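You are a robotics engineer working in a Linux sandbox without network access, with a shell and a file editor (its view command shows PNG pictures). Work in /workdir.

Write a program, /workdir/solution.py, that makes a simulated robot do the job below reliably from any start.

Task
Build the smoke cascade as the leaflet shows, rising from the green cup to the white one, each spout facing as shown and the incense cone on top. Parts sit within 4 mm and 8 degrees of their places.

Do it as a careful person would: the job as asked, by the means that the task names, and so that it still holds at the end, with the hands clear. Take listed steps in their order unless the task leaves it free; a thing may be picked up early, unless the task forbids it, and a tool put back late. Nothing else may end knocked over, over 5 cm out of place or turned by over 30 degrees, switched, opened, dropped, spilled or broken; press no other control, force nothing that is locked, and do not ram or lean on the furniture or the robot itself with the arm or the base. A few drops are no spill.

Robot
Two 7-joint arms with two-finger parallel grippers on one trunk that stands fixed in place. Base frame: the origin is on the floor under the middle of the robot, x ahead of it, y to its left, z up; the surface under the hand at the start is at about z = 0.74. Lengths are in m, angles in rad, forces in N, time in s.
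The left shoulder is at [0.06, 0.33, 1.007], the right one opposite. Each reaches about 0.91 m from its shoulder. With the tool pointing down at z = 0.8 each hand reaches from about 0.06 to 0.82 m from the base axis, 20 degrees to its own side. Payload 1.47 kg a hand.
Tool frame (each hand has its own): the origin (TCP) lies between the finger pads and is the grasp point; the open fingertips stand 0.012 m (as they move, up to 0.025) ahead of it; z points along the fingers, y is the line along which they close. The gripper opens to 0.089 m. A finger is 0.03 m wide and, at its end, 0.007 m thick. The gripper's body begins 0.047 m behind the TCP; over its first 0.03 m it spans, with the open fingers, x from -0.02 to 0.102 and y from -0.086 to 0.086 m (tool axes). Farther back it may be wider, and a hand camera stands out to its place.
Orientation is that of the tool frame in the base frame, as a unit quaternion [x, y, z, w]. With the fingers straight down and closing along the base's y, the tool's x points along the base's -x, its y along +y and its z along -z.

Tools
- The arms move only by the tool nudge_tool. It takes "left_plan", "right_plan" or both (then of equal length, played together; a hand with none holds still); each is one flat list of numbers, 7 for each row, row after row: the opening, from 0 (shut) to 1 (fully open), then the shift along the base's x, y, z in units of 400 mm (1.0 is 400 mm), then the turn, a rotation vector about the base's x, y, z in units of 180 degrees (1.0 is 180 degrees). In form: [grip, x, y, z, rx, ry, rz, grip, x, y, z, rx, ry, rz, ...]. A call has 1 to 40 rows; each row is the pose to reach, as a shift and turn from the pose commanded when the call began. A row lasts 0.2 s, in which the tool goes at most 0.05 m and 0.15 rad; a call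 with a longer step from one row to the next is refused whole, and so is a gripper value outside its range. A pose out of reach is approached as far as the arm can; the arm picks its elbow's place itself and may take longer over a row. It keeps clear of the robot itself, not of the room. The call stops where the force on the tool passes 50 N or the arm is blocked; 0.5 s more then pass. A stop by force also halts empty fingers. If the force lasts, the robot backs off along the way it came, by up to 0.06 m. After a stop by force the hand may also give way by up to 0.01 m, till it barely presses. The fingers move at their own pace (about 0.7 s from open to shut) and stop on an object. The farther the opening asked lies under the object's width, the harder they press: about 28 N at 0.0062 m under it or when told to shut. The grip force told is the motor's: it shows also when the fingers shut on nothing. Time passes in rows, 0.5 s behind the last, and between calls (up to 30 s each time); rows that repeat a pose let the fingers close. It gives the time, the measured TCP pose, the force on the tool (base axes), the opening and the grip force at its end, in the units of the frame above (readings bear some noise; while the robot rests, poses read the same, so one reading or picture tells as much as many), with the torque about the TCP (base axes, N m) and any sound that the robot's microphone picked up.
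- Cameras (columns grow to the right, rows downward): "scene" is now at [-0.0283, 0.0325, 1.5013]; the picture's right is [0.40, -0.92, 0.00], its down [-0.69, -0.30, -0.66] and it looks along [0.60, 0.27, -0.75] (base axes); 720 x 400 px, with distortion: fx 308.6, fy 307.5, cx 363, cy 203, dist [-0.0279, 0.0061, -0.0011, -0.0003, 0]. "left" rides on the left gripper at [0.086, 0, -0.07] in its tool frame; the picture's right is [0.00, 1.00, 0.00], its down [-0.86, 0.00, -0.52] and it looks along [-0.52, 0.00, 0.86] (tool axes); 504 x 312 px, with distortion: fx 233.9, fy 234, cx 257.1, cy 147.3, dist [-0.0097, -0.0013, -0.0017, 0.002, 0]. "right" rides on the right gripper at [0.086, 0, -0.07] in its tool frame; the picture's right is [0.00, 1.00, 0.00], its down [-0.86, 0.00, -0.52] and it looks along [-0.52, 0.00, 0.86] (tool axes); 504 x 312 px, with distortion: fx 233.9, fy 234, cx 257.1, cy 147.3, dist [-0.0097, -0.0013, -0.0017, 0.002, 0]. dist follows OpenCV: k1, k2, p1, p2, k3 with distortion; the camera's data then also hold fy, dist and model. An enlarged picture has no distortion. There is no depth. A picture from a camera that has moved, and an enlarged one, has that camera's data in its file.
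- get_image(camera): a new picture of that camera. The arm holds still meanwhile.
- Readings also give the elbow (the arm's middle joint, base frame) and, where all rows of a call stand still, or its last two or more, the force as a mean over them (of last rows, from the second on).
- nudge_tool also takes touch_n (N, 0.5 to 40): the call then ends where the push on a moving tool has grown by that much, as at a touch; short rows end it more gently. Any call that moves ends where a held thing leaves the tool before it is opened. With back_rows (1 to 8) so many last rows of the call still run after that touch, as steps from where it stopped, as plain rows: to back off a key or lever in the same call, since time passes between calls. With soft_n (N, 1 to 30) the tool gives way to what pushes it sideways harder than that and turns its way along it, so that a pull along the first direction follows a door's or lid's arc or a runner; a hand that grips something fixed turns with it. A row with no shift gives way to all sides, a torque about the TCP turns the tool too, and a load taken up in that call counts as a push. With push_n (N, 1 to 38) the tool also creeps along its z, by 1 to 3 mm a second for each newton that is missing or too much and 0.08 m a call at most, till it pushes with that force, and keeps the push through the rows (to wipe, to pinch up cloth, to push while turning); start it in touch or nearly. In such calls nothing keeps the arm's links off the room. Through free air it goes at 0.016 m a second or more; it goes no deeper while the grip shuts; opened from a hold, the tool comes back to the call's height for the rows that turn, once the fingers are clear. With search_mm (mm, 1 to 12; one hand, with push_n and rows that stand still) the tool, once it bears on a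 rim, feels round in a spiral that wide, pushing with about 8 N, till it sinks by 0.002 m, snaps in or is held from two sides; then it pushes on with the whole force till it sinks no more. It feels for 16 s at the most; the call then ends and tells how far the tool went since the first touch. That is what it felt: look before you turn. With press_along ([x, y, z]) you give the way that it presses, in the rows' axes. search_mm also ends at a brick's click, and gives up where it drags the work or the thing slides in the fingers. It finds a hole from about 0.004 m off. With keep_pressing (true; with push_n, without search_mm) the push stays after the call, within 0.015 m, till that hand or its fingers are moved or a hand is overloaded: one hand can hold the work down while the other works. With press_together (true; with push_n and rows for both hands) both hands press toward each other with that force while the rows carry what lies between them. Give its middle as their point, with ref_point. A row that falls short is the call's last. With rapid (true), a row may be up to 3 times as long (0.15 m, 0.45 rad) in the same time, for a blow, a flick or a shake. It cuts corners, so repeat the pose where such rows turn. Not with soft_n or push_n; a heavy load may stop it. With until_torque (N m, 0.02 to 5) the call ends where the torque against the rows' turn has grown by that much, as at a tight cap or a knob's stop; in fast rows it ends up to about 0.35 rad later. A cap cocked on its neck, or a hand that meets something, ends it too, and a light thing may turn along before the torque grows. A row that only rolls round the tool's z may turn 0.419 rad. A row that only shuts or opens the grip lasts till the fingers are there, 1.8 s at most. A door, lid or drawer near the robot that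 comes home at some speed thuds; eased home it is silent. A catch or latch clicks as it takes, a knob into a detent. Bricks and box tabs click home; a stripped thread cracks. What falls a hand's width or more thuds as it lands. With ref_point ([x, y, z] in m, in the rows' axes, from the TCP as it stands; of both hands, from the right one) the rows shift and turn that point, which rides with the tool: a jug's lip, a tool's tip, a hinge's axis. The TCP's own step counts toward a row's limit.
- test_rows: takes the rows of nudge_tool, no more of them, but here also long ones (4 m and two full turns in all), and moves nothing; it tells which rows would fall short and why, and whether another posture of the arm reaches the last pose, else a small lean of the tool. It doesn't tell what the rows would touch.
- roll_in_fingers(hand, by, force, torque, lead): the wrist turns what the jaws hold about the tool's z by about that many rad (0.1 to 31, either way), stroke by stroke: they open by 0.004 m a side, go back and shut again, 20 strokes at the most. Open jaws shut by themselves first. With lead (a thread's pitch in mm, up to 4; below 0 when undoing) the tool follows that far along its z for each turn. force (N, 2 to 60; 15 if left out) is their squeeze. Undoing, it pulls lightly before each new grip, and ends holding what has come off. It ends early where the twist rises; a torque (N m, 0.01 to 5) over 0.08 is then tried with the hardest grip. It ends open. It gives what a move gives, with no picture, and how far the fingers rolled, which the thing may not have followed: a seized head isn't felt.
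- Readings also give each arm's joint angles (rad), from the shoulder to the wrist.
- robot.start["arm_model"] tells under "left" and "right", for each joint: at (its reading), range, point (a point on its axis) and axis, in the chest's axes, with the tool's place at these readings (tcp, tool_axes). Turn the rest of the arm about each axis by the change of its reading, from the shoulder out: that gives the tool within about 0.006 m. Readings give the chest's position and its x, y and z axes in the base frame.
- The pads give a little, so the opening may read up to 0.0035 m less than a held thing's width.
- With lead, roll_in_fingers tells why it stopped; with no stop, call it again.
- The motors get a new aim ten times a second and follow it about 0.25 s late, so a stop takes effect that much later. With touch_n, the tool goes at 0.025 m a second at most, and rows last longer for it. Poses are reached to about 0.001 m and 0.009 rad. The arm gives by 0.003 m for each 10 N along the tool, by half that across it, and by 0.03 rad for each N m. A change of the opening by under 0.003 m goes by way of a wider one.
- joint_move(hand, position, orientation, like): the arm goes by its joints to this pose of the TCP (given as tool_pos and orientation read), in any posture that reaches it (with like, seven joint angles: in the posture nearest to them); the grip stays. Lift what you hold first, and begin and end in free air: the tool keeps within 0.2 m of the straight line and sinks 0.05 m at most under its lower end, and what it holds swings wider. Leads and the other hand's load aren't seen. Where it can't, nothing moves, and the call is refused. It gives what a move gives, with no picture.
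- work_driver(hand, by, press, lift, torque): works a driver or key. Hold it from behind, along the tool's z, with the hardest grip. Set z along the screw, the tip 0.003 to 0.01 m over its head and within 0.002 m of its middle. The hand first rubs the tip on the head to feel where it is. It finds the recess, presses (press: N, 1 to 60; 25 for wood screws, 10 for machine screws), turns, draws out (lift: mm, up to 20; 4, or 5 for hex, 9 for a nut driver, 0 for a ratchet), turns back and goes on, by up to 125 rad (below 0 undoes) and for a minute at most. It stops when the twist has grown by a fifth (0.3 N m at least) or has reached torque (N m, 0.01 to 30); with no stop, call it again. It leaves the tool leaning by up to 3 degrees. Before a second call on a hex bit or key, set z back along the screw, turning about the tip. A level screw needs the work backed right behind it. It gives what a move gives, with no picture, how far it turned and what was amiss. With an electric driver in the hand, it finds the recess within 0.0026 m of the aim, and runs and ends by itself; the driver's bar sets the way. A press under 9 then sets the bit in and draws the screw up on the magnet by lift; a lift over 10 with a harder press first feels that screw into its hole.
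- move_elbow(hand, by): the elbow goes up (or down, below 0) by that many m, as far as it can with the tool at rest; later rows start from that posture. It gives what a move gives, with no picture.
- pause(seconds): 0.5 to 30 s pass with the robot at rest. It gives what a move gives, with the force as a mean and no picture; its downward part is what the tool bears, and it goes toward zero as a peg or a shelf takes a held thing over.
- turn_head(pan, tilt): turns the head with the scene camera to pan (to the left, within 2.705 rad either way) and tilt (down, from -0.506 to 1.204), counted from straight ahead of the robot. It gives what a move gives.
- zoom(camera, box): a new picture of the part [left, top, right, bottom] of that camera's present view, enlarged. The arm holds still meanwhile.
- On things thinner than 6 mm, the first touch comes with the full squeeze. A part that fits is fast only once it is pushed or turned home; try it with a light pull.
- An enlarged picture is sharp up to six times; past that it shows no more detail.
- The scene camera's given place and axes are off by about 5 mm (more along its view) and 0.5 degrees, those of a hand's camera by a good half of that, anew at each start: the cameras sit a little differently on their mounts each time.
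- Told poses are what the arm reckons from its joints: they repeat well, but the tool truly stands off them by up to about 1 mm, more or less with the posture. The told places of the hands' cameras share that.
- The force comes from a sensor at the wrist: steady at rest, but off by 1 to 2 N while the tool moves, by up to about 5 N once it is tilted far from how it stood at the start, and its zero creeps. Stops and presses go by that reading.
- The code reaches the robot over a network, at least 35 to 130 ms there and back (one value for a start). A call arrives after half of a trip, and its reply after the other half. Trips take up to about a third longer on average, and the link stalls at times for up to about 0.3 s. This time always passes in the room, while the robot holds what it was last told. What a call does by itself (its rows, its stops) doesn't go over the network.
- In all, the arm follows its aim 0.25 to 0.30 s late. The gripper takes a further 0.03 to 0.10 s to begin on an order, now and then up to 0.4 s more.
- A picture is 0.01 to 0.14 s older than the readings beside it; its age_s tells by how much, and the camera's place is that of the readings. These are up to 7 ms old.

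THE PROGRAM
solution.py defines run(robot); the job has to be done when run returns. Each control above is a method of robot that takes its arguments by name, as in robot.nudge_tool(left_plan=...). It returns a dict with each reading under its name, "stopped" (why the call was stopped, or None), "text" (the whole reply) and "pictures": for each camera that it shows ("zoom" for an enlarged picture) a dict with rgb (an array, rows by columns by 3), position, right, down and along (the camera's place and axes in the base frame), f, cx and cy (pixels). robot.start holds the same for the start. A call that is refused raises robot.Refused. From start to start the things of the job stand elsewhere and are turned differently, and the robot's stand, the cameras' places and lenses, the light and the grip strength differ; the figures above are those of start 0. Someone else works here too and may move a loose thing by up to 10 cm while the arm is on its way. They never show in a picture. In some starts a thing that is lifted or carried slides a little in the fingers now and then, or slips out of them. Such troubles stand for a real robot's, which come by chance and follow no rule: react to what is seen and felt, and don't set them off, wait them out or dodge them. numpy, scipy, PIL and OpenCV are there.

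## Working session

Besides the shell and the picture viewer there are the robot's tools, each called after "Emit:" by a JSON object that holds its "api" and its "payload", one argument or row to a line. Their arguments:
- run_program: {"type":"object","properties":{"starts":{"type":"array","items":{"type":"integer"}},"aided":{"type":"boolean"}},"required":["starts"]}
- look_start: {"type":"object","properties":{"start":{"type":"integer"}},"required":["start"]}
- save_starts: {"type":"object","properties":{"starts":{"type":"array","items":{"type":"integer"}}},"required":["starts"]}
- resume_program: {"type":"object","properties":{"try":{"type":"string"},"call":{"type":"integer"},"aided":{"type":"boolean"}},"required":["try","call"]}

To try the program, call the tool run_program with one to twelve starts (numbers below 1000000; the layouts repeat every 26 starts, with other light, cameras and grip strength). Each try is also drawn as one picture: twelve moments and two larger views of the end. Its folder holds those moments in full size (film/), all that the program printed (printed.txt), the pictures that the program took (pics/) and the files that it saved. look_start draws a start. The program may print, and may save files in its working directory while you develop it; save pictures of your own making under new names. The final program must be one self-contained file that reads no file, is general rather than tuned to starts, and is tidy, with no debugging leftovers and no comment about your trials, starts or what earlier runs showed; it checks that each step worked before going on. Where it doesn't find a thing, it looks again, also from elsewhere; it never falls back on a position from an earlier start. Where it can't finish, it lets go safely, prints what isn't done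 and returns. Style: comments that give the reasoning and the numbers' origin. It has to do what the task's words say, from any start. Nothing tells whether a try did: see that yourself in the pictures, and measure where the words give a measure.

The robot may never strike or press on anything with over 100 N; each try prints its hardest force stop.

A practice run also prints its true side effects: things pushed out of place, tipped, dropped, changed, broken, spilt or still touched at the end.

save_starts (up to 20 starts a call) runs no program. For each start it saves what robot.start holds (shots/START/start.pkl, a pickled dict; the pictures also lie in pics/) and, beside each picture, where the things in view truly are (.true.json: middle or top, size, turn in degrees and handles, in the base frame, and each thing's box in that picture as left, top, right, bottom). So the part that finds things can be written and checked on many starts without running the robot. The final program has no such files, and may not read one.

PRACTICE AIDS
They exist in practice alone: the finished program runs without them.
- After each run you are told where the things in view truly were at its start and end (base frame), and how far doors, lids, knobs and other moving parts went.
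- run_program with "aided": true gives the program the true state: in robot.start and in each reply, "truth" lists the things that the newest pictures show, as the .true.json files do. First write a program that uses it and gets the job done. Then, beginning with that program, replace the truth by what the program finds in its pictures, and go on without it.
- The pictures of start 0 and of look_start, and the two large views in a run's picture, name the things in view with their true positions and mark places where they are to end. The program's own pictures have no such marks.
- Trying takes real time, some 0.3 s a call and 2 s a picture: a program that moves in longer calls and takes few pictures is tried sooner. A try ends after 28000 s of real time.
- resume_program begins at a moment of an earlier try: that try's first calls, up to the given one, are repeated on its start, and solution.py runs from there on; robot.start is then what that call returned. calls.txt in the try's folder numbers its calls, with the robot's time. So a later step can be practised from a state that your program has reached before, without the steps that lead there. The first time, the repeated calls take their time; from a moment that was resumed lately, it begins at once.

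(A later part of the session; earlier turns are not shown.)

```bash
cd /workdir/dev; cat src/e_bench.py
```

```text
# ---------------------------------------------------------------- the things on the table

GOOD = 0.4          # a match above this is the thing: true ones reach 0.5 to 0.9, chance ones 0.2
SURE = 0.6          # a part's shadow can pass for it with up to 0.5
ROUGH = 0.02        # the doubt after a search: the scene camera's half degree, and its mount


class Thing:
    """period is the turn after which it looks the same (0 if it is round); step (mm) and turns
    are the spacing and the number of yaws of the search for it; for tint see tint()."""

    def __init__(self, name, mesh, period, step, turns, tint, spacing=2.5 * MM):
        self.name, self.mesh, self.period, self.tint = name, mesh, period, np.array(tint)
        self.step, self.yaws = step * MM, np.arange(turns) * period / turns
        self.skin = mesh.cloud(spacing)
        self.corners = grid(*zip(mesh.V.min(0), mesh.V.max(0)))
        self.radius = norm(self.corners - self.corners.mean(0)).max()
        self.height = mesh.V[:, 2].max()
        self.pose = None            # None while it is not known, or in a hand
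        self.last = None            # where its middle was last known to be
        self.doubt = 0.0            # how far off the pose may be
        self.on = None              # the thing that carries it

    def middle(self, T=None):
        return apply(self.pose if T is None else T, UP * self.height / 2)

    def top(self, T=None):
        """The top of its axis while it stands, else its middle."""
        T = self.pose if T is None else T
        return apply(T, UP * self.height) if T[2, 2] > 0.9 else self.middle(T)

    def laid(self, T):
        """T raised or lowered so that the thing touches the table."""
        return shifted(T, UP * (TABLE - apply(T, self.mesh.V)[:, 2].min()))

    def base(self):
        """The thing on the table that carries this one, else itself."""
        return self.on.base() if self.on else self

    def spins(self):
        """The turns about its own axis that make no difference."""
        return [upright(0, 0, 0, a) for a in np.arange(0, 6.28, self.period or np.pi / 8)]


class Part(Thing):
    def fits(self, support, seat, entry):
        """It belongs at pose seat in the support's frame, which it enters by entry (mm)."""
        self.support, self.seat, self.entry = support, seat, entry * MM

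    def held_at(self, width, yaws, heights, offsets):
        """The holds to choose from, as (cost, tool pose in the part's frame), best first.
        The axis at one of the heights (mm) meets the pads 5 mm from the fingertips and one of
        the offsets (mm) from their middle. The tool tilts about the closing line only, since
        the pads would turn the part at any other tilt."""
        self.width, self.holds = width * MM, []
        for yaw, (rank, z), offset, tilt in itertools.product(
                yaws, enumerate(heights), offsets, (0, 8, -8, 16, -16, 24, -24, 33, -33)):
            T = pinch(UP * z * MM, yaw, tilt * DEG, self.width, offset * MM, 5 * MM)
            self.holds.append((abs(tilt) / 10 + abs(offset) / 8 + rank, T))
        self.holds.sort(key=lambda hold: hold[0])

    def when_fallen(self, bands, rights):
        """A fallen part is taken by one of the bands (from, to; mm along its axis). Let go at
        a lean of up to rights (degrees, about half its tipping angle) it ends on its foot."""
        self.bands, self.rights = np.array(bands) * MM, rights

    def lies(self):
        """Ways to lie on the table with the middle over the origin, close enough for a search."""
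        apart = min(0.5, 2 * self.step / max(self.height, self.width) * 2)
        for lean in np.arange(0, 91 if self.period == np.pi / 2 else 181, 30) * DEG:
            for yaw in np.linspace(0, 2 * np.pi, int(2 * np.pi * np.sin(lean) / apart) + 1, False):
                T = upright(0, 0, 0, yaw) @ pose(turn=(0, -lean, 0))
                yield self.laid(shifted(T, -self.middle(T)))

    def turns(self):
        """Ways to take the fallen part and turn it about the level closing line, as (cost, its
        pose, hold, width, its pose after the turn). The tool tilts by up to 48 degrees at either
        end, so one turn stands up a part that lies; one that is upside down is first laid on
        its side, and one that can't be reached for a turn is only moved."""
        is_stem, steep = self.period == np.pi / 2, abs(self.pose[2, 2]) > 0.94
        ends = {(abs(lean) / 4, lean) for lean in self.rights * np.linspace(-1, 1, 5)}
        if lean_of(self.pose) > 105 * DEG:
            ends |= {(20 + abs(lean) / 10, lean) for lean in (-100, -85, 85, 100)}
        pads = sorted((abs(offset) / 6 + (12 - depth) / 4, offset * MM, depth * MM)
                      for offset in (0, 6, -6, 10, -10, 12.5, -12.5) for depth in (12, 7, 4))
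        axis = self.pose[:, 0 if steep else 2]
        yaws = np.arctan2(axis[1], axis[0]) + np.arange(0, 6.28, np.pi / ((2 if is_stem else 8) if steep else 1))
        starts = [self.pose] + [self.pose @ pose(UP * self.height, (np.pi, 0, 0))] * is_stem
        for start, yaw, (low, high) in itertools.product(starts, yaws, self.bands):
            ahead, aside = upright(0, 0, 0, yaw)[:3, :2].T
            own = np.column_stack([apply(start, self.skin), np.zeros(len(self.skin))])
            centre = apply(start, UP * (low + high) / 2)
            across = (own[(self.skin[:, 2] > low) & (self.skin[:, 2] < high), :3] - centre) @ aside
            centre, width = centre + aside * (across.max() + across.min()) / 2, np.ptp(across)
            slant, boxes = np.arctan2(start[:3, 2] @ ahead, start[2, 2]), hull(width, width + 2 * PLAY)
            for tilt, (cost, lean) in itertools.product(np.arange(-48, 49, 6) * DEG, ends | {(45, slant / DEG)}):
                last = tilt + wrap(slant - lean * DEG)
                cost += (tilt ** 2 + last ** 2) * 2 - 100 * (centre[2] - TABLE)
                for pad, offset, depth in pads if abs(last) < 48.5 * DEG else ():
                    T = pinch(centre, yaw, tilt, width, offset, depth)
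                    if lowest(T, boxes) > MM:
                        hold = inv(start) @ T
                        end = self.laid(tool_at((0, 0, 0), 0, last) @ inv(hold))
                        if lowest(end @ hold, boxes) > MM and gap(T, boxes, own)[0] > -1.2 * MM:
                            yield cost + pad, start, hold, width, end
                            break

    def goal(self):
        T = self.support.pose @ self.seat
        return upright(*T[:3, 3], yaw_of(T))

    def at_goal(self):
        """With some of the 4 mm and 8 degrees that are allowed to spare."""
        off = inv(self.goal()) @ self.pose
        turn = abs(wrap(yaw_of(off), self.period)) if self.period else 0
        return norm(self.middle() - self.middle(self.goal())) < 3 * MM and max(turn, lean_of(off)) < 6 * DEG


def level_grid(reach, step):
    steps = np.arange(-round(reach / step), round(reach / step) + 1) * step
    return grid(steps, steps, [0.0])


def colour(view, points):
    """The median colour at those points, as logarithms of red, green and blue."""
    points = points[view.shows(points)]
    return np.log(np.median(sample(view.rgb, view.project(points)), 0) + 5) if len(points) else np.zeros(3)


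def in_sight(eye, points, blockers):
    seen = np.ones(len(points), bool)
    for mesh, T in blockers:
        seen &= ~mesh.hides(apply(inv(T), eye), apply(inv(T), points))
    return seen


def tint(view, thing, T, blockers):
    """Brightness, redness and blueness of a thing at pose T against the table round it,
    which takes out the light and the camera's cast."""
    points = apply(T, thing.skin[::len(thing.skin) // 80 + 1])
    rings = np.vstack([circle(1, 0) * (thing.radius + out) for out in (0.02, 0.05, 0.09, 0.13)])
    rings += [*thing.middle(T)[:2], TABLE]
    r, g, b = (colour(view, points[in_sight(view.eye, points, [(thing.mesh, T), *blockers])])
               - colour(view, rings[in_sight(view.eye, rings, blockers) & view.shows(rings)][:32]))
    return np.array([g, r - g, b - g])


class Bench:
    """What stands where, and how that is read from pictures."""

    def __init__(self):
        self.basin = Thing("basin", basin_mesh(), 2 * np.pi, 6, 24, (-1.1, 0.04, -0.05))
        self.leaflet = Thing("leaflet", leaflet_mesh(), 2 * np.pi, 10, 120, (-0.1, 0.02, -0.02), 6 * MM)
        self.holder = Thing("stem holder", holder_mesh(), np.pi, 6, 45, (-0.5, 0.2, -0.3))
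        self.parts = []             # in the leaflet's order
        tints = (-0.57, -0.27, -0.31), (-0.4, 0.19, -0.63), (-0.83, -0.24, 0.32), (-0.2, 0.03, -0.07)
        for (name, length, (x, y), glaze, R, spout), cup_tint in zip(TIERS, tints):
            stem = Part(f"{name} stem", stem_mesh(length), np.pi / 2, 3, 4, (-1.1, 0.3, -0.25))
            stem.fits(self.basin, upright(x * MM, y * MM, STEM_FOOT * MM), SOCKET_TOP - STEM_FOOT)
            stem.held_at(12, [0], (length - 10, length - 6), (0, 5, -5, 8, -8))
            stem.when_fallen([(length - 18, length - 2), (length / 2 - 8, length / 2 + 8)], 0)
            cup = Part(f"{glaze} cup", cup_mesh(R), 2 * np.pi, 3.5, 8, cup_tint)
            cup.fits(stem, upright(0, 0, (length - CUP_DEPTH) * MM, spout), CUP_DEPTH)
            # The pads lie on the flats between two scallops, as far from the spout as can be.
            cup.held_at(1.9 * R, np.array([1, -1, 7, 9]) * np.pi / 8, (24,), (0,))
            cup.when_fallen([(21, 32), (0, 10)], 16)
            self.parts += [stem, cup]
        self.stems, self.cups = self.parts[0::2], self.parts[1::2]
        collar = Part("collar", collar_mesh(), 0, 2.5, 1, (-0.57, 0.2, -0.7))
        collar.fits(cup, pose((0, 0, COLLAR_SEAT * MM)), CUP_RIM - COLLAR_SEAT)
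        collar.held_at(24, [0], (24, 26), (0, 5, -5, 8, -8))
        collar.when_fallen([(15, 27), (0, 8)], 16)
        cone = Part("incense cone", cone_mesh(), 0, 2.5, 1, (-1.0, 0.45, -0.42))
        cone.fits(collar, pose((0, 0, POCKET_FLOOR * MM)), COLLAR_TOP - POCKET_FLOOR)
        cone.held_at(15, [0], (14.5, 16.5), (0, 5, -5, 8, -8))
        cone.when_fallen([(4, 17)], 12)
        self.parts += [collar, cone]
        self.things = [self.basin, self.leaflet, self.holder, *self.parts]

    def known(self, but=()):
        return [t for t in self.things if t.pose is not None and t not in but]

    def family(self, thing):
        """The thing and all that it carries."""
        return [thing] + [t for other in self.things if other.on is thing for t in self.family(other)]

    def set(self, thing, T, doubt):
        """A new pose for a thing; all that is put together with it goes along."""
        for other in self.family(thing.base()):
            if other is not thing:
                other.pose, other.doubt = T @ inv(thing.pose) @ other.pose, doubt
        thing.pose, thing.doubt, thing.last = T, doubt, thing.middle(T)

    def cloud(self, but=()):
        """Points on all known things, with the doubt as a fourth column."""
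        clouds = [np.column_stack([apply(t.pose, t.skin), np.full(len(t.skin), t.doubt)]) for t in self.known(but)]
        return np.vstack(clouds + [np.zeros((0, 4))])

    def blockers(self, view, thing, T):
        """The meshes, with their poses, that may hide some of a thing at pose T."""
        ray, found, family = thing.middle(T) - view.eye, list(view.hand), self.family(thing.base())
        for other in self.known([thing]):
            place = T @ inv(thing.pose) @ other.pose if other in family else other.pose
            to = other.middle(place) - view.eye
            if norm(to - ray * np.clip(to @ ray / (ray @ ray), 0, 1)) < thing.radius + other.radius:
                found.append((other.mesh, place))
        return found

    def shots(self, view, thing, T):
        """What fit() needs for a thing at pose T. All that is put together with it counts as
        one body, so that a dark stem's end is placed by the whole basin."""
        shots = [(view, thing.mesh, self.blockers(view, thing, T))]
        for other in self.family(thing.base()):
            if other is not thing:
                place = inv(thing.pose) @ other.pose
                if view.shows(apply(T @ place, other.skin[::10])).any():
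                    shots.append((view, other.mesh.moved(place), self.blockers(view, other, T @ place)))
        return shots

    def settle(self, view, thing, T, reach, turn):
        """The best pose on the same level within reach and turn of T, its match, and the
        share of it that is in sight."""
        base = thing.base()
        if not base.period and abs(T[2, 2]) > 0.9:
            turn = 0
        finest = max(0.8 * MM, 1 / view.scale(thing.middle(T)))
        expected, slack = T, np.array([reach, reach, 0, 0, 0, turn / 4])
        while True:
            step = max(reach / 9, finest)
            n = int(np.ceil(turn * base.radius / step / 2))
            poses = [turned(T, UP * turn * k / max(n, 1), thing.top(T)) for k in range(-n, n + 1)]
            T = best_of(self.shots(view, thing, T), poses, level_grid(reach, step), step)
            if step == finest:
                break
            reach, turn = 1.5 * step, min(turn, 3 * step / base.radius)
        fits = []
        for start in (T, expected) if norm((T - expected)[:3, 3]) < 5 * MM else (T,):
            shots = self.shots(view, thing, start)
            T = fit(shots, start, pose(thing.top(start)), slack, expected)
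            matches = np.array([match(view, mesh, T, others) for _, mesh, others in shots])
            fits.append((matches.prod(1).sum(), T, *matches[0]))
        return max(fits, key=lambda f: f[0])[1:]

    def faced(self, view, thing, T):
        """T, or the look-alike of it that the picture favours; None if the picture can't tell.
        The basin's sockets stand the same after half a turn, but for their colours; a cup is
        the same after an eighth of a turn, but for its spout."""
        others = self.blockers(view, thing, T)
        if thing is self.basin:
            rims = [apply(T, circle(11.5, SOCKET_TOP, 16, *tier[2]) * MM) for tier in TIERS[1:3]]
            r, _, b = np.subtract(*[colour(view, rim[in_sight(view.eye, rim, others)]) for rim in rims])
            if r - b < -0.3:        # the yellow socket's place is bluer than the blue one's
                return self.settle(view, thing, T @ upright(0, 8 * MM, 0, np.pi), 3 * MM, DEG)[0]
            return T if r - b > 0.3 or len(self.family(thing)) > 1 else None
        if thing in self.cups and T[2, 2] > 0.9:
            poses = [T @ upright(0, 0, 0, k * np.pi / 4) for k in range(8)]
            scores = []
            for P in poses:
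                points, normals = outline(view, thing.mesh, P, others, 800)
                spout = (apply(inv(P), points)[:, 0] > thing.corners[:, 1].max() + MM) & view.shows(points)
                scores.append(spout.sum() > 8 and agreement(view, points[spout], normals[spout], np.zeros((1, 3)),
                                                            0.4 * MM * view.scale(T[:3, 3]))[0])
            second, first = np.argsort(scores)[-2:]
            return poses[first] if scores[first] > max(scores[second] + 0.15, 0.3) else None
        return T

    def track(self, view, thing, need=GOOD):
        """Brings a thing's pose up to date from a hand's picture; False if it isn't seen there."""
        rough = thing.doubt > 5 * MM
        turn = min(0.6, max(3 * thing.doubt, 4 * MM) / thing.base().radius)
        T, score, share = self.settle(view, thing, thing.pose, max(1.5 * thing.doubt, 4 * MM), turn)
        if score < SURE and not rough:      # it may have been nudged
            wider = self.settle(view, thing, thing.pose, 0.025, 3 * turn)
            if wider[1] > max(score + 0.15, SURE) and wider[2] > 0.8 * share:
                T, score, share = wider
        if score < need or share < (0.25 if rough else 0.1):
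            return False
        if rough:
            T = self.faced(view, thing, T)
        if T is not None:
            self.set(thing, T, max(0.5 * MM, 1.5 / view.scale(thing.middle(T))))
        return T is not None

    def tumble(self, views, part, T):
        """The best pose near T of a part that may lie any way, and its match. One picture
        doesn't tell its height, so then it is kept on the table."""
        def shots(T):
            return [(view, part.mesh, self.blockers(view, part, T)) for view in views]

        def better(T, turns, step):
            poses = [turned(T, T[:3, :3] @ turn, part.middle(T)) for turn in turns]
            steps = np.arange(-2, 3) * step
            if len(views) == 1:
                return best_of(shots(T), [part.laid(P) for P in poses], grid(steps, steps, [0]), step)
            return best_of(shots(T), poses, grid(steps, steps, steps), step)

        for step, turn in ((2.5 * MM, 0.2), (1.8 * MM, 0.12), (1.2 * MM, 0.06), (0.8 * MM, 0.03)):
            T = better(T, grid((-turn, 0, turn), (-turn, 0, turn), [0]), step)
            if part.period and step > MM:
                T = better(T, grid([0], [0], np.arange(0, part.period, np.pi / 16)), step)
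        slack = np.r_[3 * MM, 3 * MM, 3 * MM * (len(views) > 1), [3 * DEG] * 3]
        T = fit(shots(T), T, pose(part.middle(T)), slack)
        matches = np.array([match(view, mesh, T, others) for view, mesh, others in shots(T)])
        return T, (matches[:, 0] * np.minimum(matches[:, 1] / 0.6, 1)).mean()

    def pin_down(self, views, part):
        """Places a part, which is roughly found, from two close pictures."""
        middle, step = part.middle(), 3.5 * MM
        poses = [shifted(T, middle * [1, 1, 0]) for T in part.lies()]
        across = np.arange(-6, 7) * step
        shifts = grid(across, across, np.arange(11) * step)
        scores = sum(search(view, part.mesh, poses, shifts, step, self.blockers(view, part, part.pose), 100)
                     for view in views)
        starts = [shifted(poses[k], shifts[scores[k].argmax()]) for k in np.argsort(-scores.max(1))[:5]]
        T, score = max((self.tumble(views, part, T) for T in [part.pose] + starts), key=lambda fit: fit[1])
        if part in self.stems and T[2, 2] < 0:      # its ends are alike
            T = T @ pose(UP * part.height, (np.pi, 0, 0))
        if lean_of(T) < 5 * DEG:
            T = upright(*(part.middle(T) - UP * part.height / 2), yaw_of(T))
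        if norm((T - part.laid(T))[:3, 3]) < 2.5 * MM:
            T = part.laid(T)
        if score > GOOD:
            self.set(part, T, MM)
        return score > GOOD

    def candidates(self, view, thing, poses, centre, reach):
        """Those poses, shifted to within reach of centre, where the picture's edges suit the
        thing, best first."""
        cells = level_grid(reach, thing.step) + [*centre[:2], 0]
        cells = cells[view.shows(cells + UP * (TABLE + 0.015)) & (norm((cells - centre)[:, :2]) < reach)]
        # Within a tile the thing is seen from nearly the same side, so one outline will do.
        tiles = np.round(cells[:, :2] / (0.4 * (view.eye[2] - TABLE))) @ [1, 1000]
        best, which = np.zeros(len(cells)), np.zeros(len(cells), int)
        for tile in (tiles == k for k in np.unique(tiles)):
            middle = cells[tile].mean(0)
            scores = search(view, thing.mesh, [shifted(T, middle) for T in poses], cells[tile] - middle,
                            thing.step, count=100)
            best[tile], which[tile] = scores.max(0), scores.argmax(0)
        while len(best) and best.max() > 0.25:
            k = best.argmax()
            yield shifted(poses[which[k]], cells[k])
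            best[norm(cells - cells[k]) < min(0.5 * thing.radius, 0.02 if thing in self.parts else 1)] = 0

    def find(self, views, thing, centre, reach, fallen=False):
        """Searches the table in these pictures for a thing, by its edges and its colour."""
        poses = list(thing.lies()) if fallen else [upright(0, 0, TABLE, yaw) for yaw in thing.yaws]
        if thing is self.leaflet:           # it faces the robot
            poses = [T for T in poses if T[:2, 0] @ unit(centre[:2]) > 0.6]
        elif thing.pose is not None and not fallen:     # pushed aside, it isn't turned half round
            poses = [T @ spin for T in poses for spin in thing.spins() if (T @ spin)[:, 0] @ thing.pose[:, 0] > 0.2]
        found = []
        for view in views:
            for T in itertools.islice(self.candidates(view, thing, poses, centre, reach), 40 if fallen else 15):
                others = self.blockers(view, thing, T)
                if (abs(tint(view, thing, T, others) - thing.tint) > np.array([0.7, 0.17, 0.25]) * (1 + 0.4 * fallen)).any() \
                        or not in_sight(view.eye, thing.middle(T)[None], others)[0]:
                    continue
                if fallen:
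                    T, score = self.tumble([view], thing, T)
                else:
                    T, score, share = self.settle(view, thing, T, 1.5 * thing.step, thing.period / len(thing.yaws))
                    score *= min(share / 0.7, 1)
                found.append((score, T, view))
                if score > SURE:
                    break
        score, T, view = max(found, key=lambda f: f[0], default=(0, None, None))
        if score > GOOD:
            faced = None if fallen else self.faced(view, thing, T)
            self.set(thing, T if faced is None else faced, ROUGH)
        return score > GOOD

    def sort_stems(self, view):
        """Tells from a picture of the holder which stem stands in which of its holes."""
        holes = [self.holder.pose @ pose((x * MM, 0, STEM_FOOT * MM)) for x in SLOTS]
        scores = np.zeros((4, 4))
        for (i, stem), (j, hole) in itertools.product(enumerate(self.stems), enumerate(holes)):
            points, normals = outline(view, stem.mesh, hole, count=400)
            end = points[:, 2] > stem.top(hole)[2] - 6 * MM
            scores[i, j] = agreement(view, points[end], normals[end], level_grid(3 * MM, MM),
                                     0.5 * MM * view.scale(hole[:3, 3])).max()
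        order = max(itertools.permutations(range(4)), key=lambda order: scores[range(4), order].sum())
        for stem, j in zip(self.stems, order):
            stem.pose, stem.doubt, stem.on = holes[j], self.holder.doubt, self.holder
        return scores[range(4), order].min() > 0.3
```

```bash
cd /workdir/dev; cat src/f_job.py
```

```text
# ---------------------------------------------------------------- the job

CLEAR = 0.015       # the gap kept on the way
HOVER = 0.045       # the height over a grasp from which the part is looked at

# Patches (ahead, left, half depth, half width) that cover the table round the basin.
TILES = [(x, y, 0.16, 0.28) for x in (-0.13, 0.15) for y in (-0.25, 0.25)]

# The part is at pose start, the tool takes it at start @ hold, and place is where on the
# table it is put down again (None if it goes to its goal).
Plan = collections.namedtuple("Plan", "cost arm start hold width place")


def blocked(eye, point, cloud):
    """Whether the cloud comes within 4 mm of the line of sight, short of its last 10 mm."""
    way, to = unit(eye - point), cloud[:, :3] - point
    along = to @ way
    return bool(((along > 0.01) & ((to * to).sum(1) - along ** 2 < 0.004 ** 2)).any())


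def ball(centre, radius):
    return centre + np.vstack([np.eye(3), -np.eye(3)]) * radius


class Builder:
    def __init__(self, robot):
        self.robot, self.bench = robot, Bench()
        self.arms = [Arm(robot, side) for side in ("left", "right")]
        self.arm = None             # the arm at work; the other one rests
        self.gaze = robot.start["head pan, tilt"][0]
        self.spots = []             # places that are known to be on the table

    # ------------------------------------------------------------ getting about

    def route(self, arm, B):
        """Two points by way of which the arm and its load get to pose B, clear of all."""
        cloud = self.bench.cloud()

        def free(P, Q, gap_, height):
            return all(arm.posture(T)[0] > 0.005 and (arm.room(T, cloud) > (gap_, height)).all()
                       for T in arm.line(P, Q, 0.012, 0.12)[::-1])

        def exits(E):
            """Open places next to an end. Nothing overhangs, so straight up is always free."""
            inward = unit((arm.shoulder - E[:3, 3]) * [1, 1, 0])
            sides = [0 * UP, 0.06 * inward, 0.14 * inward, 0.07 * np.cross(UP, inward), -0.07 * np.cross(UP, inward)]
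            gap_, height = np.minimum(arm.room(E, cloud) - MM, (CLEAR, 0.04))
            for up, side in itertools.product((0, 0.025, 0.05, 0.08, 0.12, 0.17, 0.23), sides):
                T = shifted(E, UP * up + side)
                if (arm.posture(T)[0] > 0.005 and (arm.room(T, cloud) > (CLEAR, 0.04)).all()
                        and (not side.any() or free(E, T, gap_, height))):
                    yield T, up + 1.5 * norm(side)

        if norm((B - arm.aim)[:3, 3]) < 0.03 and free(arm.aim, B, 3 * MM, 3 * MM):
            return []
        pairs = itertools.product(exits(arm.aim), exits(B))
        for (P, _), (Q, _) in sorted(pairs, key=lambda pair: pair[0][1] + pair[1][1]):
            if free(P, Q, CLEAR, 0.04):
                return [P, Q]
        raise Trouble(f"no free way for the {arm.side} arm")

    def go(self, arm, T):
        for stop in self.route(arm, T) + [T]:
            if norm((stop - arm.aim)[:3, 3]) > 0.5 * MM or norm(turn_between(stop, arm.aim)) > 0.3 * DEG:
                arm.move(stop)

    def use(self, arm, afresh=False):
        """Makes this the arm at work. One whose first joint nears its stop starts afresh."""
        if afresh or self.arm is not arm or abs(arm.reading("joint angles")[0]) > 2.2:
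            self.park()
            self.arm = arm
            arm.ready()

    def travel(self, arm, T):
        self.use(arm)
        self.go(arm, T)

    def park(self):
        if self.arm:
            self.go(self.arm, self.arm.rest)
            self.arm = None

    def load(self):
        return self.arm and self.arm.load

    # ------------------------------------------------------------ looking

    def scene_views(self, centre, patches):
        """Pictures from the head of patches of table (ahead, left, half depth, half width)."""
        self.park()
        bearing = np.arctan2(centre[1], centre[0])
        # The head is 0.76 m above the table.
        self.robot.turn_head(pan=float(bearing), tilt=float(np.arctan2(0.76, norm(centre[:2]))))
        T = camera_pose(self.robot.get_image(camera="scene")["pictures"]["scene"])
        for x, y, dx, dy in patches:
            points = apply(upright(*centre[:2], TABLE, bearing), grid((x - dx, x + dx), (y - dy, y + dy), (0, 0.04)))
            box = box_round(self.robot.start["pictures"]["scene"], T, points)
            picture = self.robot.zoom(camera="scene", box=[float(b) for b in box])["pictures"]["zoom"]
            yield View(picture, camera_pose(picture))

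    def hand_views(self, point, radius, ignore=()):
        """Pictures of what lies within radius of a point, each from another side."""
        options, taken = [], []
        for arm, turn, tilt, far in itertools.product(
                [self.arm] if self.load() else self.arms, np.arange(16) * np.pi / 8, (0, 0.3, -0.3), (0, 0.08, 0.16)):
            T = tool_at((0, 0, 0), turn, tilt)
            # The point is put above the picture's middle, since the fingers show below it.
            T = shifted(T, point - apply(T @ MOUNT, np.array([0, -0.15, 1]) * (0.17 + radius + far)))
            if arm.reaches(T) and arm.posture(T)[0] > 0.025:
                effort = norm((T - arm.aim)[:3, 3]) + 0.1 * abs(arm.posture(T)[1] - arm.posture(arm.aim)[1])
                options.append((effort + 0.3 * (arm is not self.arm) + 0.5 * abs(tilt) + 4 * far, arm, T))
        for _, arm, T in sorted(options, key=lambda option: option[0]):
            eye = apply(T, MOUNT[:3, 3])
            if (all(unit(eye - point) @ other < 0.85 for other in taken)
                    and (arm.room(T, self.bench.cloud()) > (CLEAR + 0.005, 0.06)).all()
                    and not blocked(eye, point, self.bench.cloud(ignore))):
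                taken.append(unit(eye - point))
                self.travel(arm, T)
                yield arm.look(ball(point, radius))

    def inspect(self, thing):
        """A close look at a thing, from a second side if need be; its neighbours profit too."""
        bench = self.bench
        point, radius = thing.middle(), thing.radius + 0.025 + thing.doubt
        if thing is bench.leaflet:  # it is too big for a picture, so its nearer corner is taken
            point = min(apply(thing.pose, [(0.02, 0.14, 0.04), (0.02, -0.14, 0.04)]),
                        key=lambda corner: min(norm(corner - arm.shoulder) for arm in self.arms))
            radius = 0.16
        for view in itertools.islice(self.hand_views(point, radius, bench.family(thing)), 2):
            if bench.track(view, thing, SURE if thing in bench.parts and not thing.on else GOOD):
                for other in bench.known([thing]):
                    if (other.doubt > 5 * MM and not other.on
                            and view.shows(apply(other.pose, other.corners)).all()):
                        bench.track(view, other, SURE)
                return True
        return False

    def examine(self, part):
        """Close looks from two sides at a part that may lie any way, and on anything."""
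        bench, views = self.bench, []
        for view in itertools.islice(self.hand_views(part.middle(), part.radius + 0.03, [part]), 2):
            views.append(view)
            if norm((part.middle() - bench.basin.middle())[:2]) < 0.12:
                bench.track(view, bench.basin, SURE)
        return len(views) == 2 and bench.pin_down(views, part)

    def search_for(self, thing):
        """Looks round the place where a thing last was, then over the whole table."""
        bench = self.bench
        centre = bench.basin.middle() * [1, 1, 0] + UP * TABLE
        last = centre if thing.last is None else np.r_[thing.last[:2], TABLE]
        thing.on, thing.doubt, is_part = None, ROUGH, thing in bench.parts

        def found(views, spot, reach):
            return (bench.find(list(views), thing, spot, reach, fallen=is_part)
                    and (self.examine(thing) if is_part else self.inspect(thing)))

        # A thing is pushed aside by 0.1 m at most, and a fallen one seldom bounces farther.
        for view in itertools.islice(self.hand_views(last, 0.12 + thing.radius / 2, bench.family(thing)), 3):
            if found([view], last, 0.18):
                return
        if not self.load() and found(self.scene_views(centre, TILES), centre, 0.6):
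            return
        spots = grid((-0.14, 0.08), (-0.4, -0.2, 0, 0.2, 0.4), [0])
        for spot in sorted(apply(upright(*centre, np.arctan2(centre[1], centre[0])), spots),
                           key=lambda spot: norm(spot - last)):
            if found(itertools.islice(self.hand_views(spot, 0.14), 1), spot, 0.2):
                return
        raise Trouble(f"the {thing.name} is not to be seen")

    def relocate(self, thing):
        """For a thing that may not be where it was thought to be."""
        if thing.on:                # its carrier may have been moved
            self.relocate(thing.base())
        elif (thing in self.bench.parts and thing.last is not None
              and norm((thing.last - thing.middle(thing.goal()))[:2]) < 0.03):
            thing.pose = thing.goal()       # it may be in its place, or half in
            if self.examine(thing):
                return
            thing.pose = None
        if thing.pose is None or lean_of(thing.pose) > DEG or not self.inspect(thing):
            self.search_for(thing)

    def survey(self):
        bench = self.bench
        for arm in self.arms:
            calibrated = arm.calibrate()
            arm.move(shifted(arm.aim, UP * max(0, arm.rest[2, 3] - arm.aim[2, 3])))
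            arm.move(arm.rest)
            if not (calibrated or arm.calibrate()):
                print(f"The {arm.side} camera's mount could not be measured; its given place is used.")
        for pan in self.gaze + np.array([0, 0.6, -0.6]):
            centre = np.array([0.6 * np.cos(pan), 0.6 * np.sin(pan), TABLE])
            wide, = self.scene_views(centre, [(0.1, 0, 0.35, 0.45)])
            if bench.find([wide], bench.basin, centre, 0.4):
                break
        else:
            raise Trouble("the basin is not to be seen")
        centre = bench.basin.middle()
        wide, *tiles = self.scene_views(centre, [(0.15, 0, 0.35, 0.4)] + TILES)
        bench.find([wide], bench.leaflet, centre, 0.5)
        sorted_ = bench.find(tiles, bench.holder, centre, 0.55) and bench.sort_stems(max(
            tiles, key=lambda view: view.shows(apply(bench.holder.pose, bench.holder.skin) + UP * 0.05).sum()))
        for part in bench.parts:
            if part not in bench.stems:
                bench.find(tiles, part, centre, 0.6)
        self.spots = [t.middle() for t in bench.known([bench.leaflet])]
        self.relocate(bench.basin)
        if bench.leaflet.pose is None:
            with contextlib.suppress(Trouble):      # it is only wanted as an obstacle
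                self.search_for(bench.leaflet)
        elif bench.leaflet.doubt > 5 * MM:
            self.inspect(bench.leaflet)
        if not sorted_ or bench.holder.doubt > 5 * MM:
            self.relocate(bench.holder)
        if not sorted_:
            views = self.hand_views(bench.holder.middle() + UP * 0.04, 0.13, bench.family(bench.holder))
            any(bench.sort_stems(view) for view in itertools.islice(views, 3))

    # ------------------------------------------------------------ choosing a hold

    def rate(self, arm, T, width, play, rise, watched, cloud):
        """The cost of having the tool at T, and rise above it; infinite where that can't be."""
        if not (arm.reaches(T) and arm.reaches(shifted(T, UP * rise))):
            return np.inf
        room, height = hand_gap(T, width, width + 2 * play, cloud)
        if min(room, height - MM) < 0:
            return np.inf
        reach, roll = arm.posture(T)
        hidden = blocked(apply(T, MOUNT[:3, 3]) + UP * rise, watched, cloud)
        return (3 * max(0, 1 - reach / 0.05) + 6 * max(0, abs(roll) - 2.1) ** 2
                + 0.1 * abs(roll - arm.posture(arm.aim)[1]) + 5 * max(0, 1 - room / (3 * MM)) + 4 * hidden)

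    def best_spin(self, arm, part, place, hold, cloud, at_goal):
        """Of the part's equivalent poses at a place, the best for this hold: (cost, pose)."""
        play, rise = (LET_GO, part.entry + 0.02) if at_goal else (PLAY, HOVER)
        watched = apply(place, UP * (part.entry + 2 * MM)) if at_goal else part.top(place)
        return min(((self.rate(arm, place @ spin @ hold, part.width, play, rise, watched, cloud), place @ spin)
                    for spin in part.spins()), key=first)

    def plan_move(self, part, source, target, to_goal):
        """The best plan that takes a standing part from source to target."""
        cloud, best = self.bench.cloud([part]), Plan(np.inf, *[None] * 5)
        clouds = [cloud[norm((cloud[:, :3] - T[:3, 3])[:, :2]) < 0.25] for T in (source, target)]
        for (cost, hold), arm in itertools.product(part.holds, self.arms):
            cost += 0.5 * (arm is not self.arm)
            if cost < best.cost:
                here, start = self.best_spin(arm, part, source, hold, clouds[0], False)
                if cost + here < best.cost:
                    there, end = self.best_spin(arm, part, target, hold, clouds[1], to_goal)
                    plan = Plan(cost + here + there, arm, start, hold, part.width, None if to_goal else end)
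                    best = min(best, plan, key=first)
        return best

    def free_spots(self, part):
        """Open places on the table, first those that suit both arms. The table is convex,
        so all between two known spots is on it."""
        cloud = self.bench.cloud([part])[::5, :2]
        spots = {tuple(np.round((a + (b - a) * t)[:2] / 0.04) * 0.04)
                 for a in self.spots for b in self.spots for t in (0, 0.25, 0.5)}
        spots = [s for s in map(np.array, spots) if norm(cloud - s).min() > max(part.radius, 0.03) + 0.025]
        return sorted(spots, key=lambda s: max(norm(s - arm.shoulder[:2]) for arm in self.arms))

    def plan(self, part):
        """For a standing part. Where no good hold serves all the way, it gets a stopover on
        the table from which another one does."""
        best = self.plan_move(part, part.pose, part.goal(), True)
        if best.cost > 8:
            for spot, yaw in itertools.product(self.free_spots(part)[:4], part.yaws):
                stopover = upright(*spot, TABLE, yaw)
                rest = 4 + self.plan_move(part, stopover, part.goal(), True).cost
                if rest < best.cost:
                    plan = self.plan_move(part, part.pose, stopover, False)
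                    best = min(best, plan._replace(cost=plan.cost + rest), key=first)
        if best.cost == np.inf:
            raise Trouble(f"no hold on the {part.name} is free and in reach")
        return best

    def best_place(self, arm, part, hold, width, T, spots, cloud):
        """Where on the table to put a part that leans as at pose T: (cost, pose). One that
        will still lie has its top toward the robot, since it is next taken from there."""
        options = [(np.inf, None)]
        for (rank, spot), turn in itertools.product(enumerate(spots), np.arange(12) * np.pi / 6):
            place = upright(0, 0, 0, turn) @ T
            place = part.laid(shifted(place, np.r_[spot, 0] - part.middle(place)))
            cost = 0.1 * rank + 3 * (place[:2, 2] @ unit(spot) + 1) * (lean_of(place) > 1)
            if cost < min(options, key=first)[0]:
                options.append((cost + self.rate(arm, place @ hold, width, PLAY, HOVER, part.top(place), cloud),
                                place))
        return min(options, key=first)

    def plan_turn(self, part):
        """For a fallen part: a hold, and a place to put it down standing or nearer to that."""
        cloud, spots, plans = self.bench.cloud([part]), self.free_spots(part)[:12], []
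        for cost, start, hold, width, end in sorted(part.turns(), key=first):
            if len(plans) > 7 and cost > plans[7].cost:
                break
            T = start @ hold
            if all(hand_gap(shifted(T, UP * up), width, width + 2 * PLAY, cloud)[0] > 0 for up in (0.015, 0.03)):
                for arm in self.arms:
                    here = self.rate(arm, T, width, PLAY, HOVER, part.middle(), cloud)
                    if here < np.inf:
                        there, place = self.best_place(arm, part, hold, width, end, spots, cloud)
                        plans += [Plan(cost + here + there, arm, start, hold, width, place)] * (place is not None)
                plans.sort(key=first)
        # At these tilts the simple rule for the reach is less sure, so the robot is asked.
        for plan in plans[:20]:
            self.use(plan.arm)
            ends = plan.start @ plan.hold, plan.place @ plan.hold
            if plan.arm.can_follow([shifted(T, UP * up) for T in ends for up in (0.07, 0, 0.07)]):
                return plan
        raise Trouble(f"the {part.name} lies where no hold on it is free and in reach")

    # ------------------------------------------------------------ handling

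    def pick(self, part, plan):
        """Takes a part up; False if a last look shows that it isn't as the plan has it."""
        bench, (_, arm, start, hold, width, _) = self.bench, plan
        stands = lean_of(start) < DEG
        if abs(arm.opening - width - 2 * PLAY) > MM:
            arm.open_to(width + 2 * PLAY)
        self.travel(arm, shifted(start @ hold, UP * HOVER))
        part.pose = start
        view = arm.look(ball(part.top() - UP * 0.012 * stands, 0.045 if stands else part.radius + 0.02))
        # Two pictures have placed a fallen part better than this slanting one could.
        if not (bench.track(view, part) if stands else bench.settle(view, part, start, 4 * MM, 0.05)[1] > 0.3):
            part.doubt = ROUGH
            return False
        faced = bench.faced(view, part, part.pose)
        if faced is not None:
            part.pose = faced
        if norm(part.top() - part.top(start)) > 6 * MM or norm(turn_between(start, part.pose)) > 0.15:
            return False
        grasp = part.pose @ hold
        arm.move(shifted(grasp, UP * 0.025))
        left = arm.lower(0.025, 4)
        if left > 1.5 * MM:
            raise Trouble(f"the hand met something on its way down to the {part.name}")
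        # A fallen part may settle between the pads into a narrower width.
        for times in (1,) if stands else (1, 2, 3):
            if not arm.squeezes():
                arm.open_to(max(width - times * SQUEEZE, 0))
        if not arm.squeezes() or arm.width() > width + (2.5 if stands else 6) * MM:
            shut = arm.width()
            arm.open_to(width + 2 * PLAY)
            raise Trouble(f"the fingers shut to {shut / MM:.1f} mm on the {part.name}")
        arm.load, arm.grip = part, inv(shifted(grasp, UP * left)) @ part.pose
        part.pose = part.on = None
        arm.move(shifted(arm.aim, UP * 0.028), 0.008)   # slowly, out of a hole 20 mm deep at most
        return True

    def check_grip(self, arm, view):
        """Measures how the part lies between the pads. They leave it free to slide in their
        own plane and to turn about the closing line."""
        part, fingers = arm.load, view.hand[:-1]
        if not arm.squeezes():
            raise Trouble(f"the {part.name} has left the fingers")
        T = expected = arm.aim @ arm.grip
        frame = arm.aim @ pose((0, 0, fingertip(part.width) - 7 * MM))
        frame = turned(frame, swing(frame[:3, 2], np.cross(frame[:3, 1], np.cross(frame[:3, 1], UP))), frame[:3, 3])
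        # One picture can hardly tell a part that sits lower from one that sits farther away.
        # It is gravity that makes parts slide, so the fit is much freer down than across.
        for reach, turn, step in ((0.015, 0.2, 1.5 * MM), (0.003, 0.04, 0.6 * MM)):
            shifts = grid((-step, 0, step), [0], np.arange(-reach, reach + step / 2, step)) @ frame[:3, :3].T
            turns = np.linspace(-turn, turn, 2 * int(turn * part.height / step / 2 + 1) + 1)
            poses = [turned(T, frame[:3, 1] * a, frame[:3, 3]) for a in turns]
            T = best_of([(view, part.mesh, fingers)], poses, shifts, step)
            if part in self.bench.cups:     # a slanting pad may miss a scallop, and the cup turns
                poses = [T @ upright(0, 0, 0, a * turn) for a in np.linspace(-0.8, 0.8, 9)]
                T = best_of([(view, part.mesh, fingers)], poses, shifts, step)
        spin = 3 if part in self.bench.cups else 0.5 * (part.period > 0)
        slack = np.array([0.06 * MM, 0.1 * MM, 2 * MM, 0.1 * DEG, 2 * DEG, spin * DEG])
        fits = [fit([(view, part.mesh, fingers)], start, frame, slack, expected) for start in (expected, T)]
        scores = [match(view, part.mesh, T, fingers)[0] for T in fits]
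        T = fits[int(scores[1] > scores[0] + 0.03)]
        if max(scores) < GOOD:
            raise Trouble(f"the {part.name} is not to be seen between the fingers")
        arm.grip = inv(arm.aim) @ T
        view.hand[-1] = (part.mesh, T)

    def approach(self, arm):
        """Brings the load over its place, a little aside where it would hide what it is to
        enter; returns the turn about the part's axis that was chosen."""
        part, cloud = arm.load, self.bench.cloud()
        cost, T = self.best_spin(arm, part, part.goal(), inv(arm.grip), cloud, True)
        tool, options = T @ inv(arm.grip), []
        mouth = apply(part.goal(), circle(5, part.entry / MM, 4) * MM)
        back = unit(tool[:3, 0] * [-1, -1, 0])
        for up, aside in itertools.product((0.012, 0.02, 0.03, 0.045, 0.06), (0, 0.012, 0.025, 0.04)):
            over = shifted(tool, UP * (part.entry + up) + back * aside)
            if arm.reaches(over) and arm.room(over, cloud)[0] > (4 * MM if aside else -1):
                seen = in_sight(apply(over, MOUNT[:3, 3]), mouth, [(part.mesh, over @ arm.grip)])
                options.append((up + aside + 0.03 * (~seen).sum(), over))
        if cost == np.inf or not options:
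            raise Trouble(f"the {part.name} can't be put in place as it is held")
        self.travel(arm, min(options, key=first)[1])
        return inv(part.goal()) @ T

    def insert(self, arm):
        """Fits the load to its support and lets go. It is home when it meets resistance at the
        right height; after any other end the hand backs off and looks again."""
        part, bench = arm.load, self.bench
        # A picture is least sure along its line of sight, so further tries feel along that.
        offsets, looked_round = [0, 0, 2, -2, 3.5, -3.5], False
        for _ in range(10):
            spin = self.approach(arm)
            mouth, before = apply(part.goal(), UP * part.entry), arm.aim @ arm.grip
            view = arm.look(np.vstack([ball(mouth, 0.032), apply(before, part.corners * 1.2)]))
            self.check_grip(arm, view)
            if not (bench.track(view, part.support) or looked_round):
                self.relocate(part.support)
                looked_round = True
                if self.next_part() is not part:
                    return
                continue
            if (norm(apply(part.goal(), UP * part.entry) - mouth) > 5 * MM
                    or norm(turn_between(before, arm.aim @ arm.grip)) > 0.06):
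                continue
            sideways = unit(arm.aim[:3, 0] * [1, 1, 0]) * offsets.pop(0) * MM
            home = shifted(part.goal() @ spin @ inv(arm.grip), sideways)
            arm.move(shifted(home, UP * (part.entry + 0.008)), 0.015)
            arm.move(shifted(home, UP * (part.entry + 0.002)), 0.015)
            zero = np.array(arm.reading("wrist_force"))
            if abs(arm.ease(home[2, 3], zero)) < 2.5 * MM and self.seated(arm):
                self.release(arm, part.goal() @ spin, LET_GO)
                return self.check_place(part, arm.look(ball(part.top() - UP * 0.012, 0.045)))
            if arm.ease(home[2, 3] + part.entry + 0.003, zero) > MM:
                self.release(arm, arm.aim @ arm.grip, LET_GO)
                raise Trouble(f"the {part.name} sticks")
            if not offsets:
                break
        raise Trouble(f"the {part.name} does not go home")

    def seated(self, arm):
        """Whether the load, still held, stands straight and deep enough; a part that has
        given way between the pads lets the hand sink just as well."""
        part, grip = arm.load, arm.grip
        arm.move(shifted(arm.aim, UP * (arm.measured()[2, 3] - arm.aim[2, 3])))
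        view = arm.look(apply(arm.aim @ grip, part.corners * 1.3))
        view.hand.insert(0, (part.support.mesh, part.support.pose))
        self.check_grip(arm, view)
        off, arm.grip = inv(part.goal()) @ arm.aim @ arm.grip, grip
        return lean_of(off) < 8 * DEG and abs(off[2, 3]) < 4 * MM

    def check_place(self, part, view):
        """A part counts as fitted once a picture shows it in its place, out of the hand."""
        bench = self.bench
        bench.track(view, bench.basin if part in bench.cups else part.support)
        part.pose = part.goal()
        if not (bench.track(view, part) and part.at_goal()):
            raise Trouble(f"the {part.name} is not seen in its place")
        part.pose, part.on = part.goal(), part.support

    def set_down(self, arm, place):
        """Puts the load on the table by touch, since it may have slid in the fingers."""
        part = arm.load
        self.travel(arm, shifted(place @ inv(arm.grip), UP * 0.02))
        arm.lower(0.03, 3)
        if lean_of(place) < (part.rights + 5) * DEG:
            place = upright(*place[:2, 3], TABLE, yaw_of(place))
        self.release(arm, place, PLAY)
        part.doubt = ROUGH

    def put_away(self, arm):
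        """Puts the load down on a free spot, standing if it hangs about upright."""
        part, T = arm.load, arm.aim @ arm.grip
        if lean_of(T) < 25 * DEG:
            T = upright(0, 0, 0, yaw_of(T))
        _, place = self.best_place(arm, part, inv(arm.grip), arm.width(), T, self.free_spots(part),
                                   self.bench.cloud())
        if place is None:
            raise Trouble(f"there is no room to put the {part.name} down")
        self.set_down(arm, place)

    def release(self, arm, T, play):
        part, arm.load = arm.load, None
        self.bench.set(part, T, MM)
        arm.open_to(arm.width() + 2 * play)
        arm.move(shifted(arm.aim, UP * HOVER), 0.012)

    # ------------------------------------------------------------ step by step

    def next_part(self):
        return next((part for part in self.bench.parts if part.on is not part.support), None)

    def advance(self, part):
        """Does the next thing for a part, by where it is now."""
        if self.load() is part and lean_of(self.arm.aim @ self.arm.grip) < 25 * DEG:
            self.insert(self.arm)
        elif self.load():
            self.put_away(self.arm)
        elif part.pose is None or part.doubt > 5 * MM:
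            self.relocate(part)
        elif part.at_goal():
            part.pose, part.on = part.goal(), part.support
        else:
            plan = self.plan(part) if lean_of(part.pose) < DEG else self.plan_turn(part)
            if self.pick(part, plan) and plan.place is not None:
                self.set_down(plan.arm, plan.place)

    def recover(self, part, again):
        """After a step that failed. A part that is still held gets one more try, with the
        arm in a fresh posture, and after that a new hold."""
        arm = self.arm
        if not self.load():
            part.doubt = ROUGH
        elif not arm.squeezes():
            arm.load.last, arm.load = arm.load.middle(arm.aim @ arm.grip), None
        else:
            self.use(arm, afresh=True)
            if again:
                self.put_away(arm)

    def build(self):
        failures, failed = collections.Counter(), False
        # A part takes two or three steps; the rest is for mishaps.
        for _ in range(100):
            part = self.next_part()
            if part is None:
                return
            try:
                if failed:
                    failed = False
                    self.recover(part, failures[part] > 1)
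                self.advance(part)
            except (Trouble, self.robot.Refused) as trouble:
                failures[part], failed = failures[part] + 1, True
                if failures[part] > 6:
                    raise
                print(f"Trying again: {trouble}.")
        raise Trouble("it takes too many steps")

    def wind_up(self):
        """Leaves the hands empty and clear of the work."""
        arm = self.arm
        if self.load() and arm.squeezes():
            with contextlib.suppress(Trouble, self.robot.Refused):
                self.put_away(arm)
        if self.load() and arm.squeezes():      # then onto whatever is under it
            with contextlib.suppress(Trouble, self.robot.Refused):
                any(arm.lower(0.1, 3) > 3 * MM for _ in range(4))
                self.release(arm, arm.aim @ arm.grip, LET_GO)
        self.park()


def run(robot):
    builder = Builder(robot)
    for stage in (lambda: (builder.survey(), builder.build()), builder.wind_up):
        try:
            stage()
        except (Trouble, robot.Refused) as trouble:
            print(f"Stopped: {trouble}.")
    left = [part.name for part in builder.bench.parts if part.on is not part.support]
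    print(f"Not fitted: {', '.join(left)}." if left else "The smoke cascade is built.")
```

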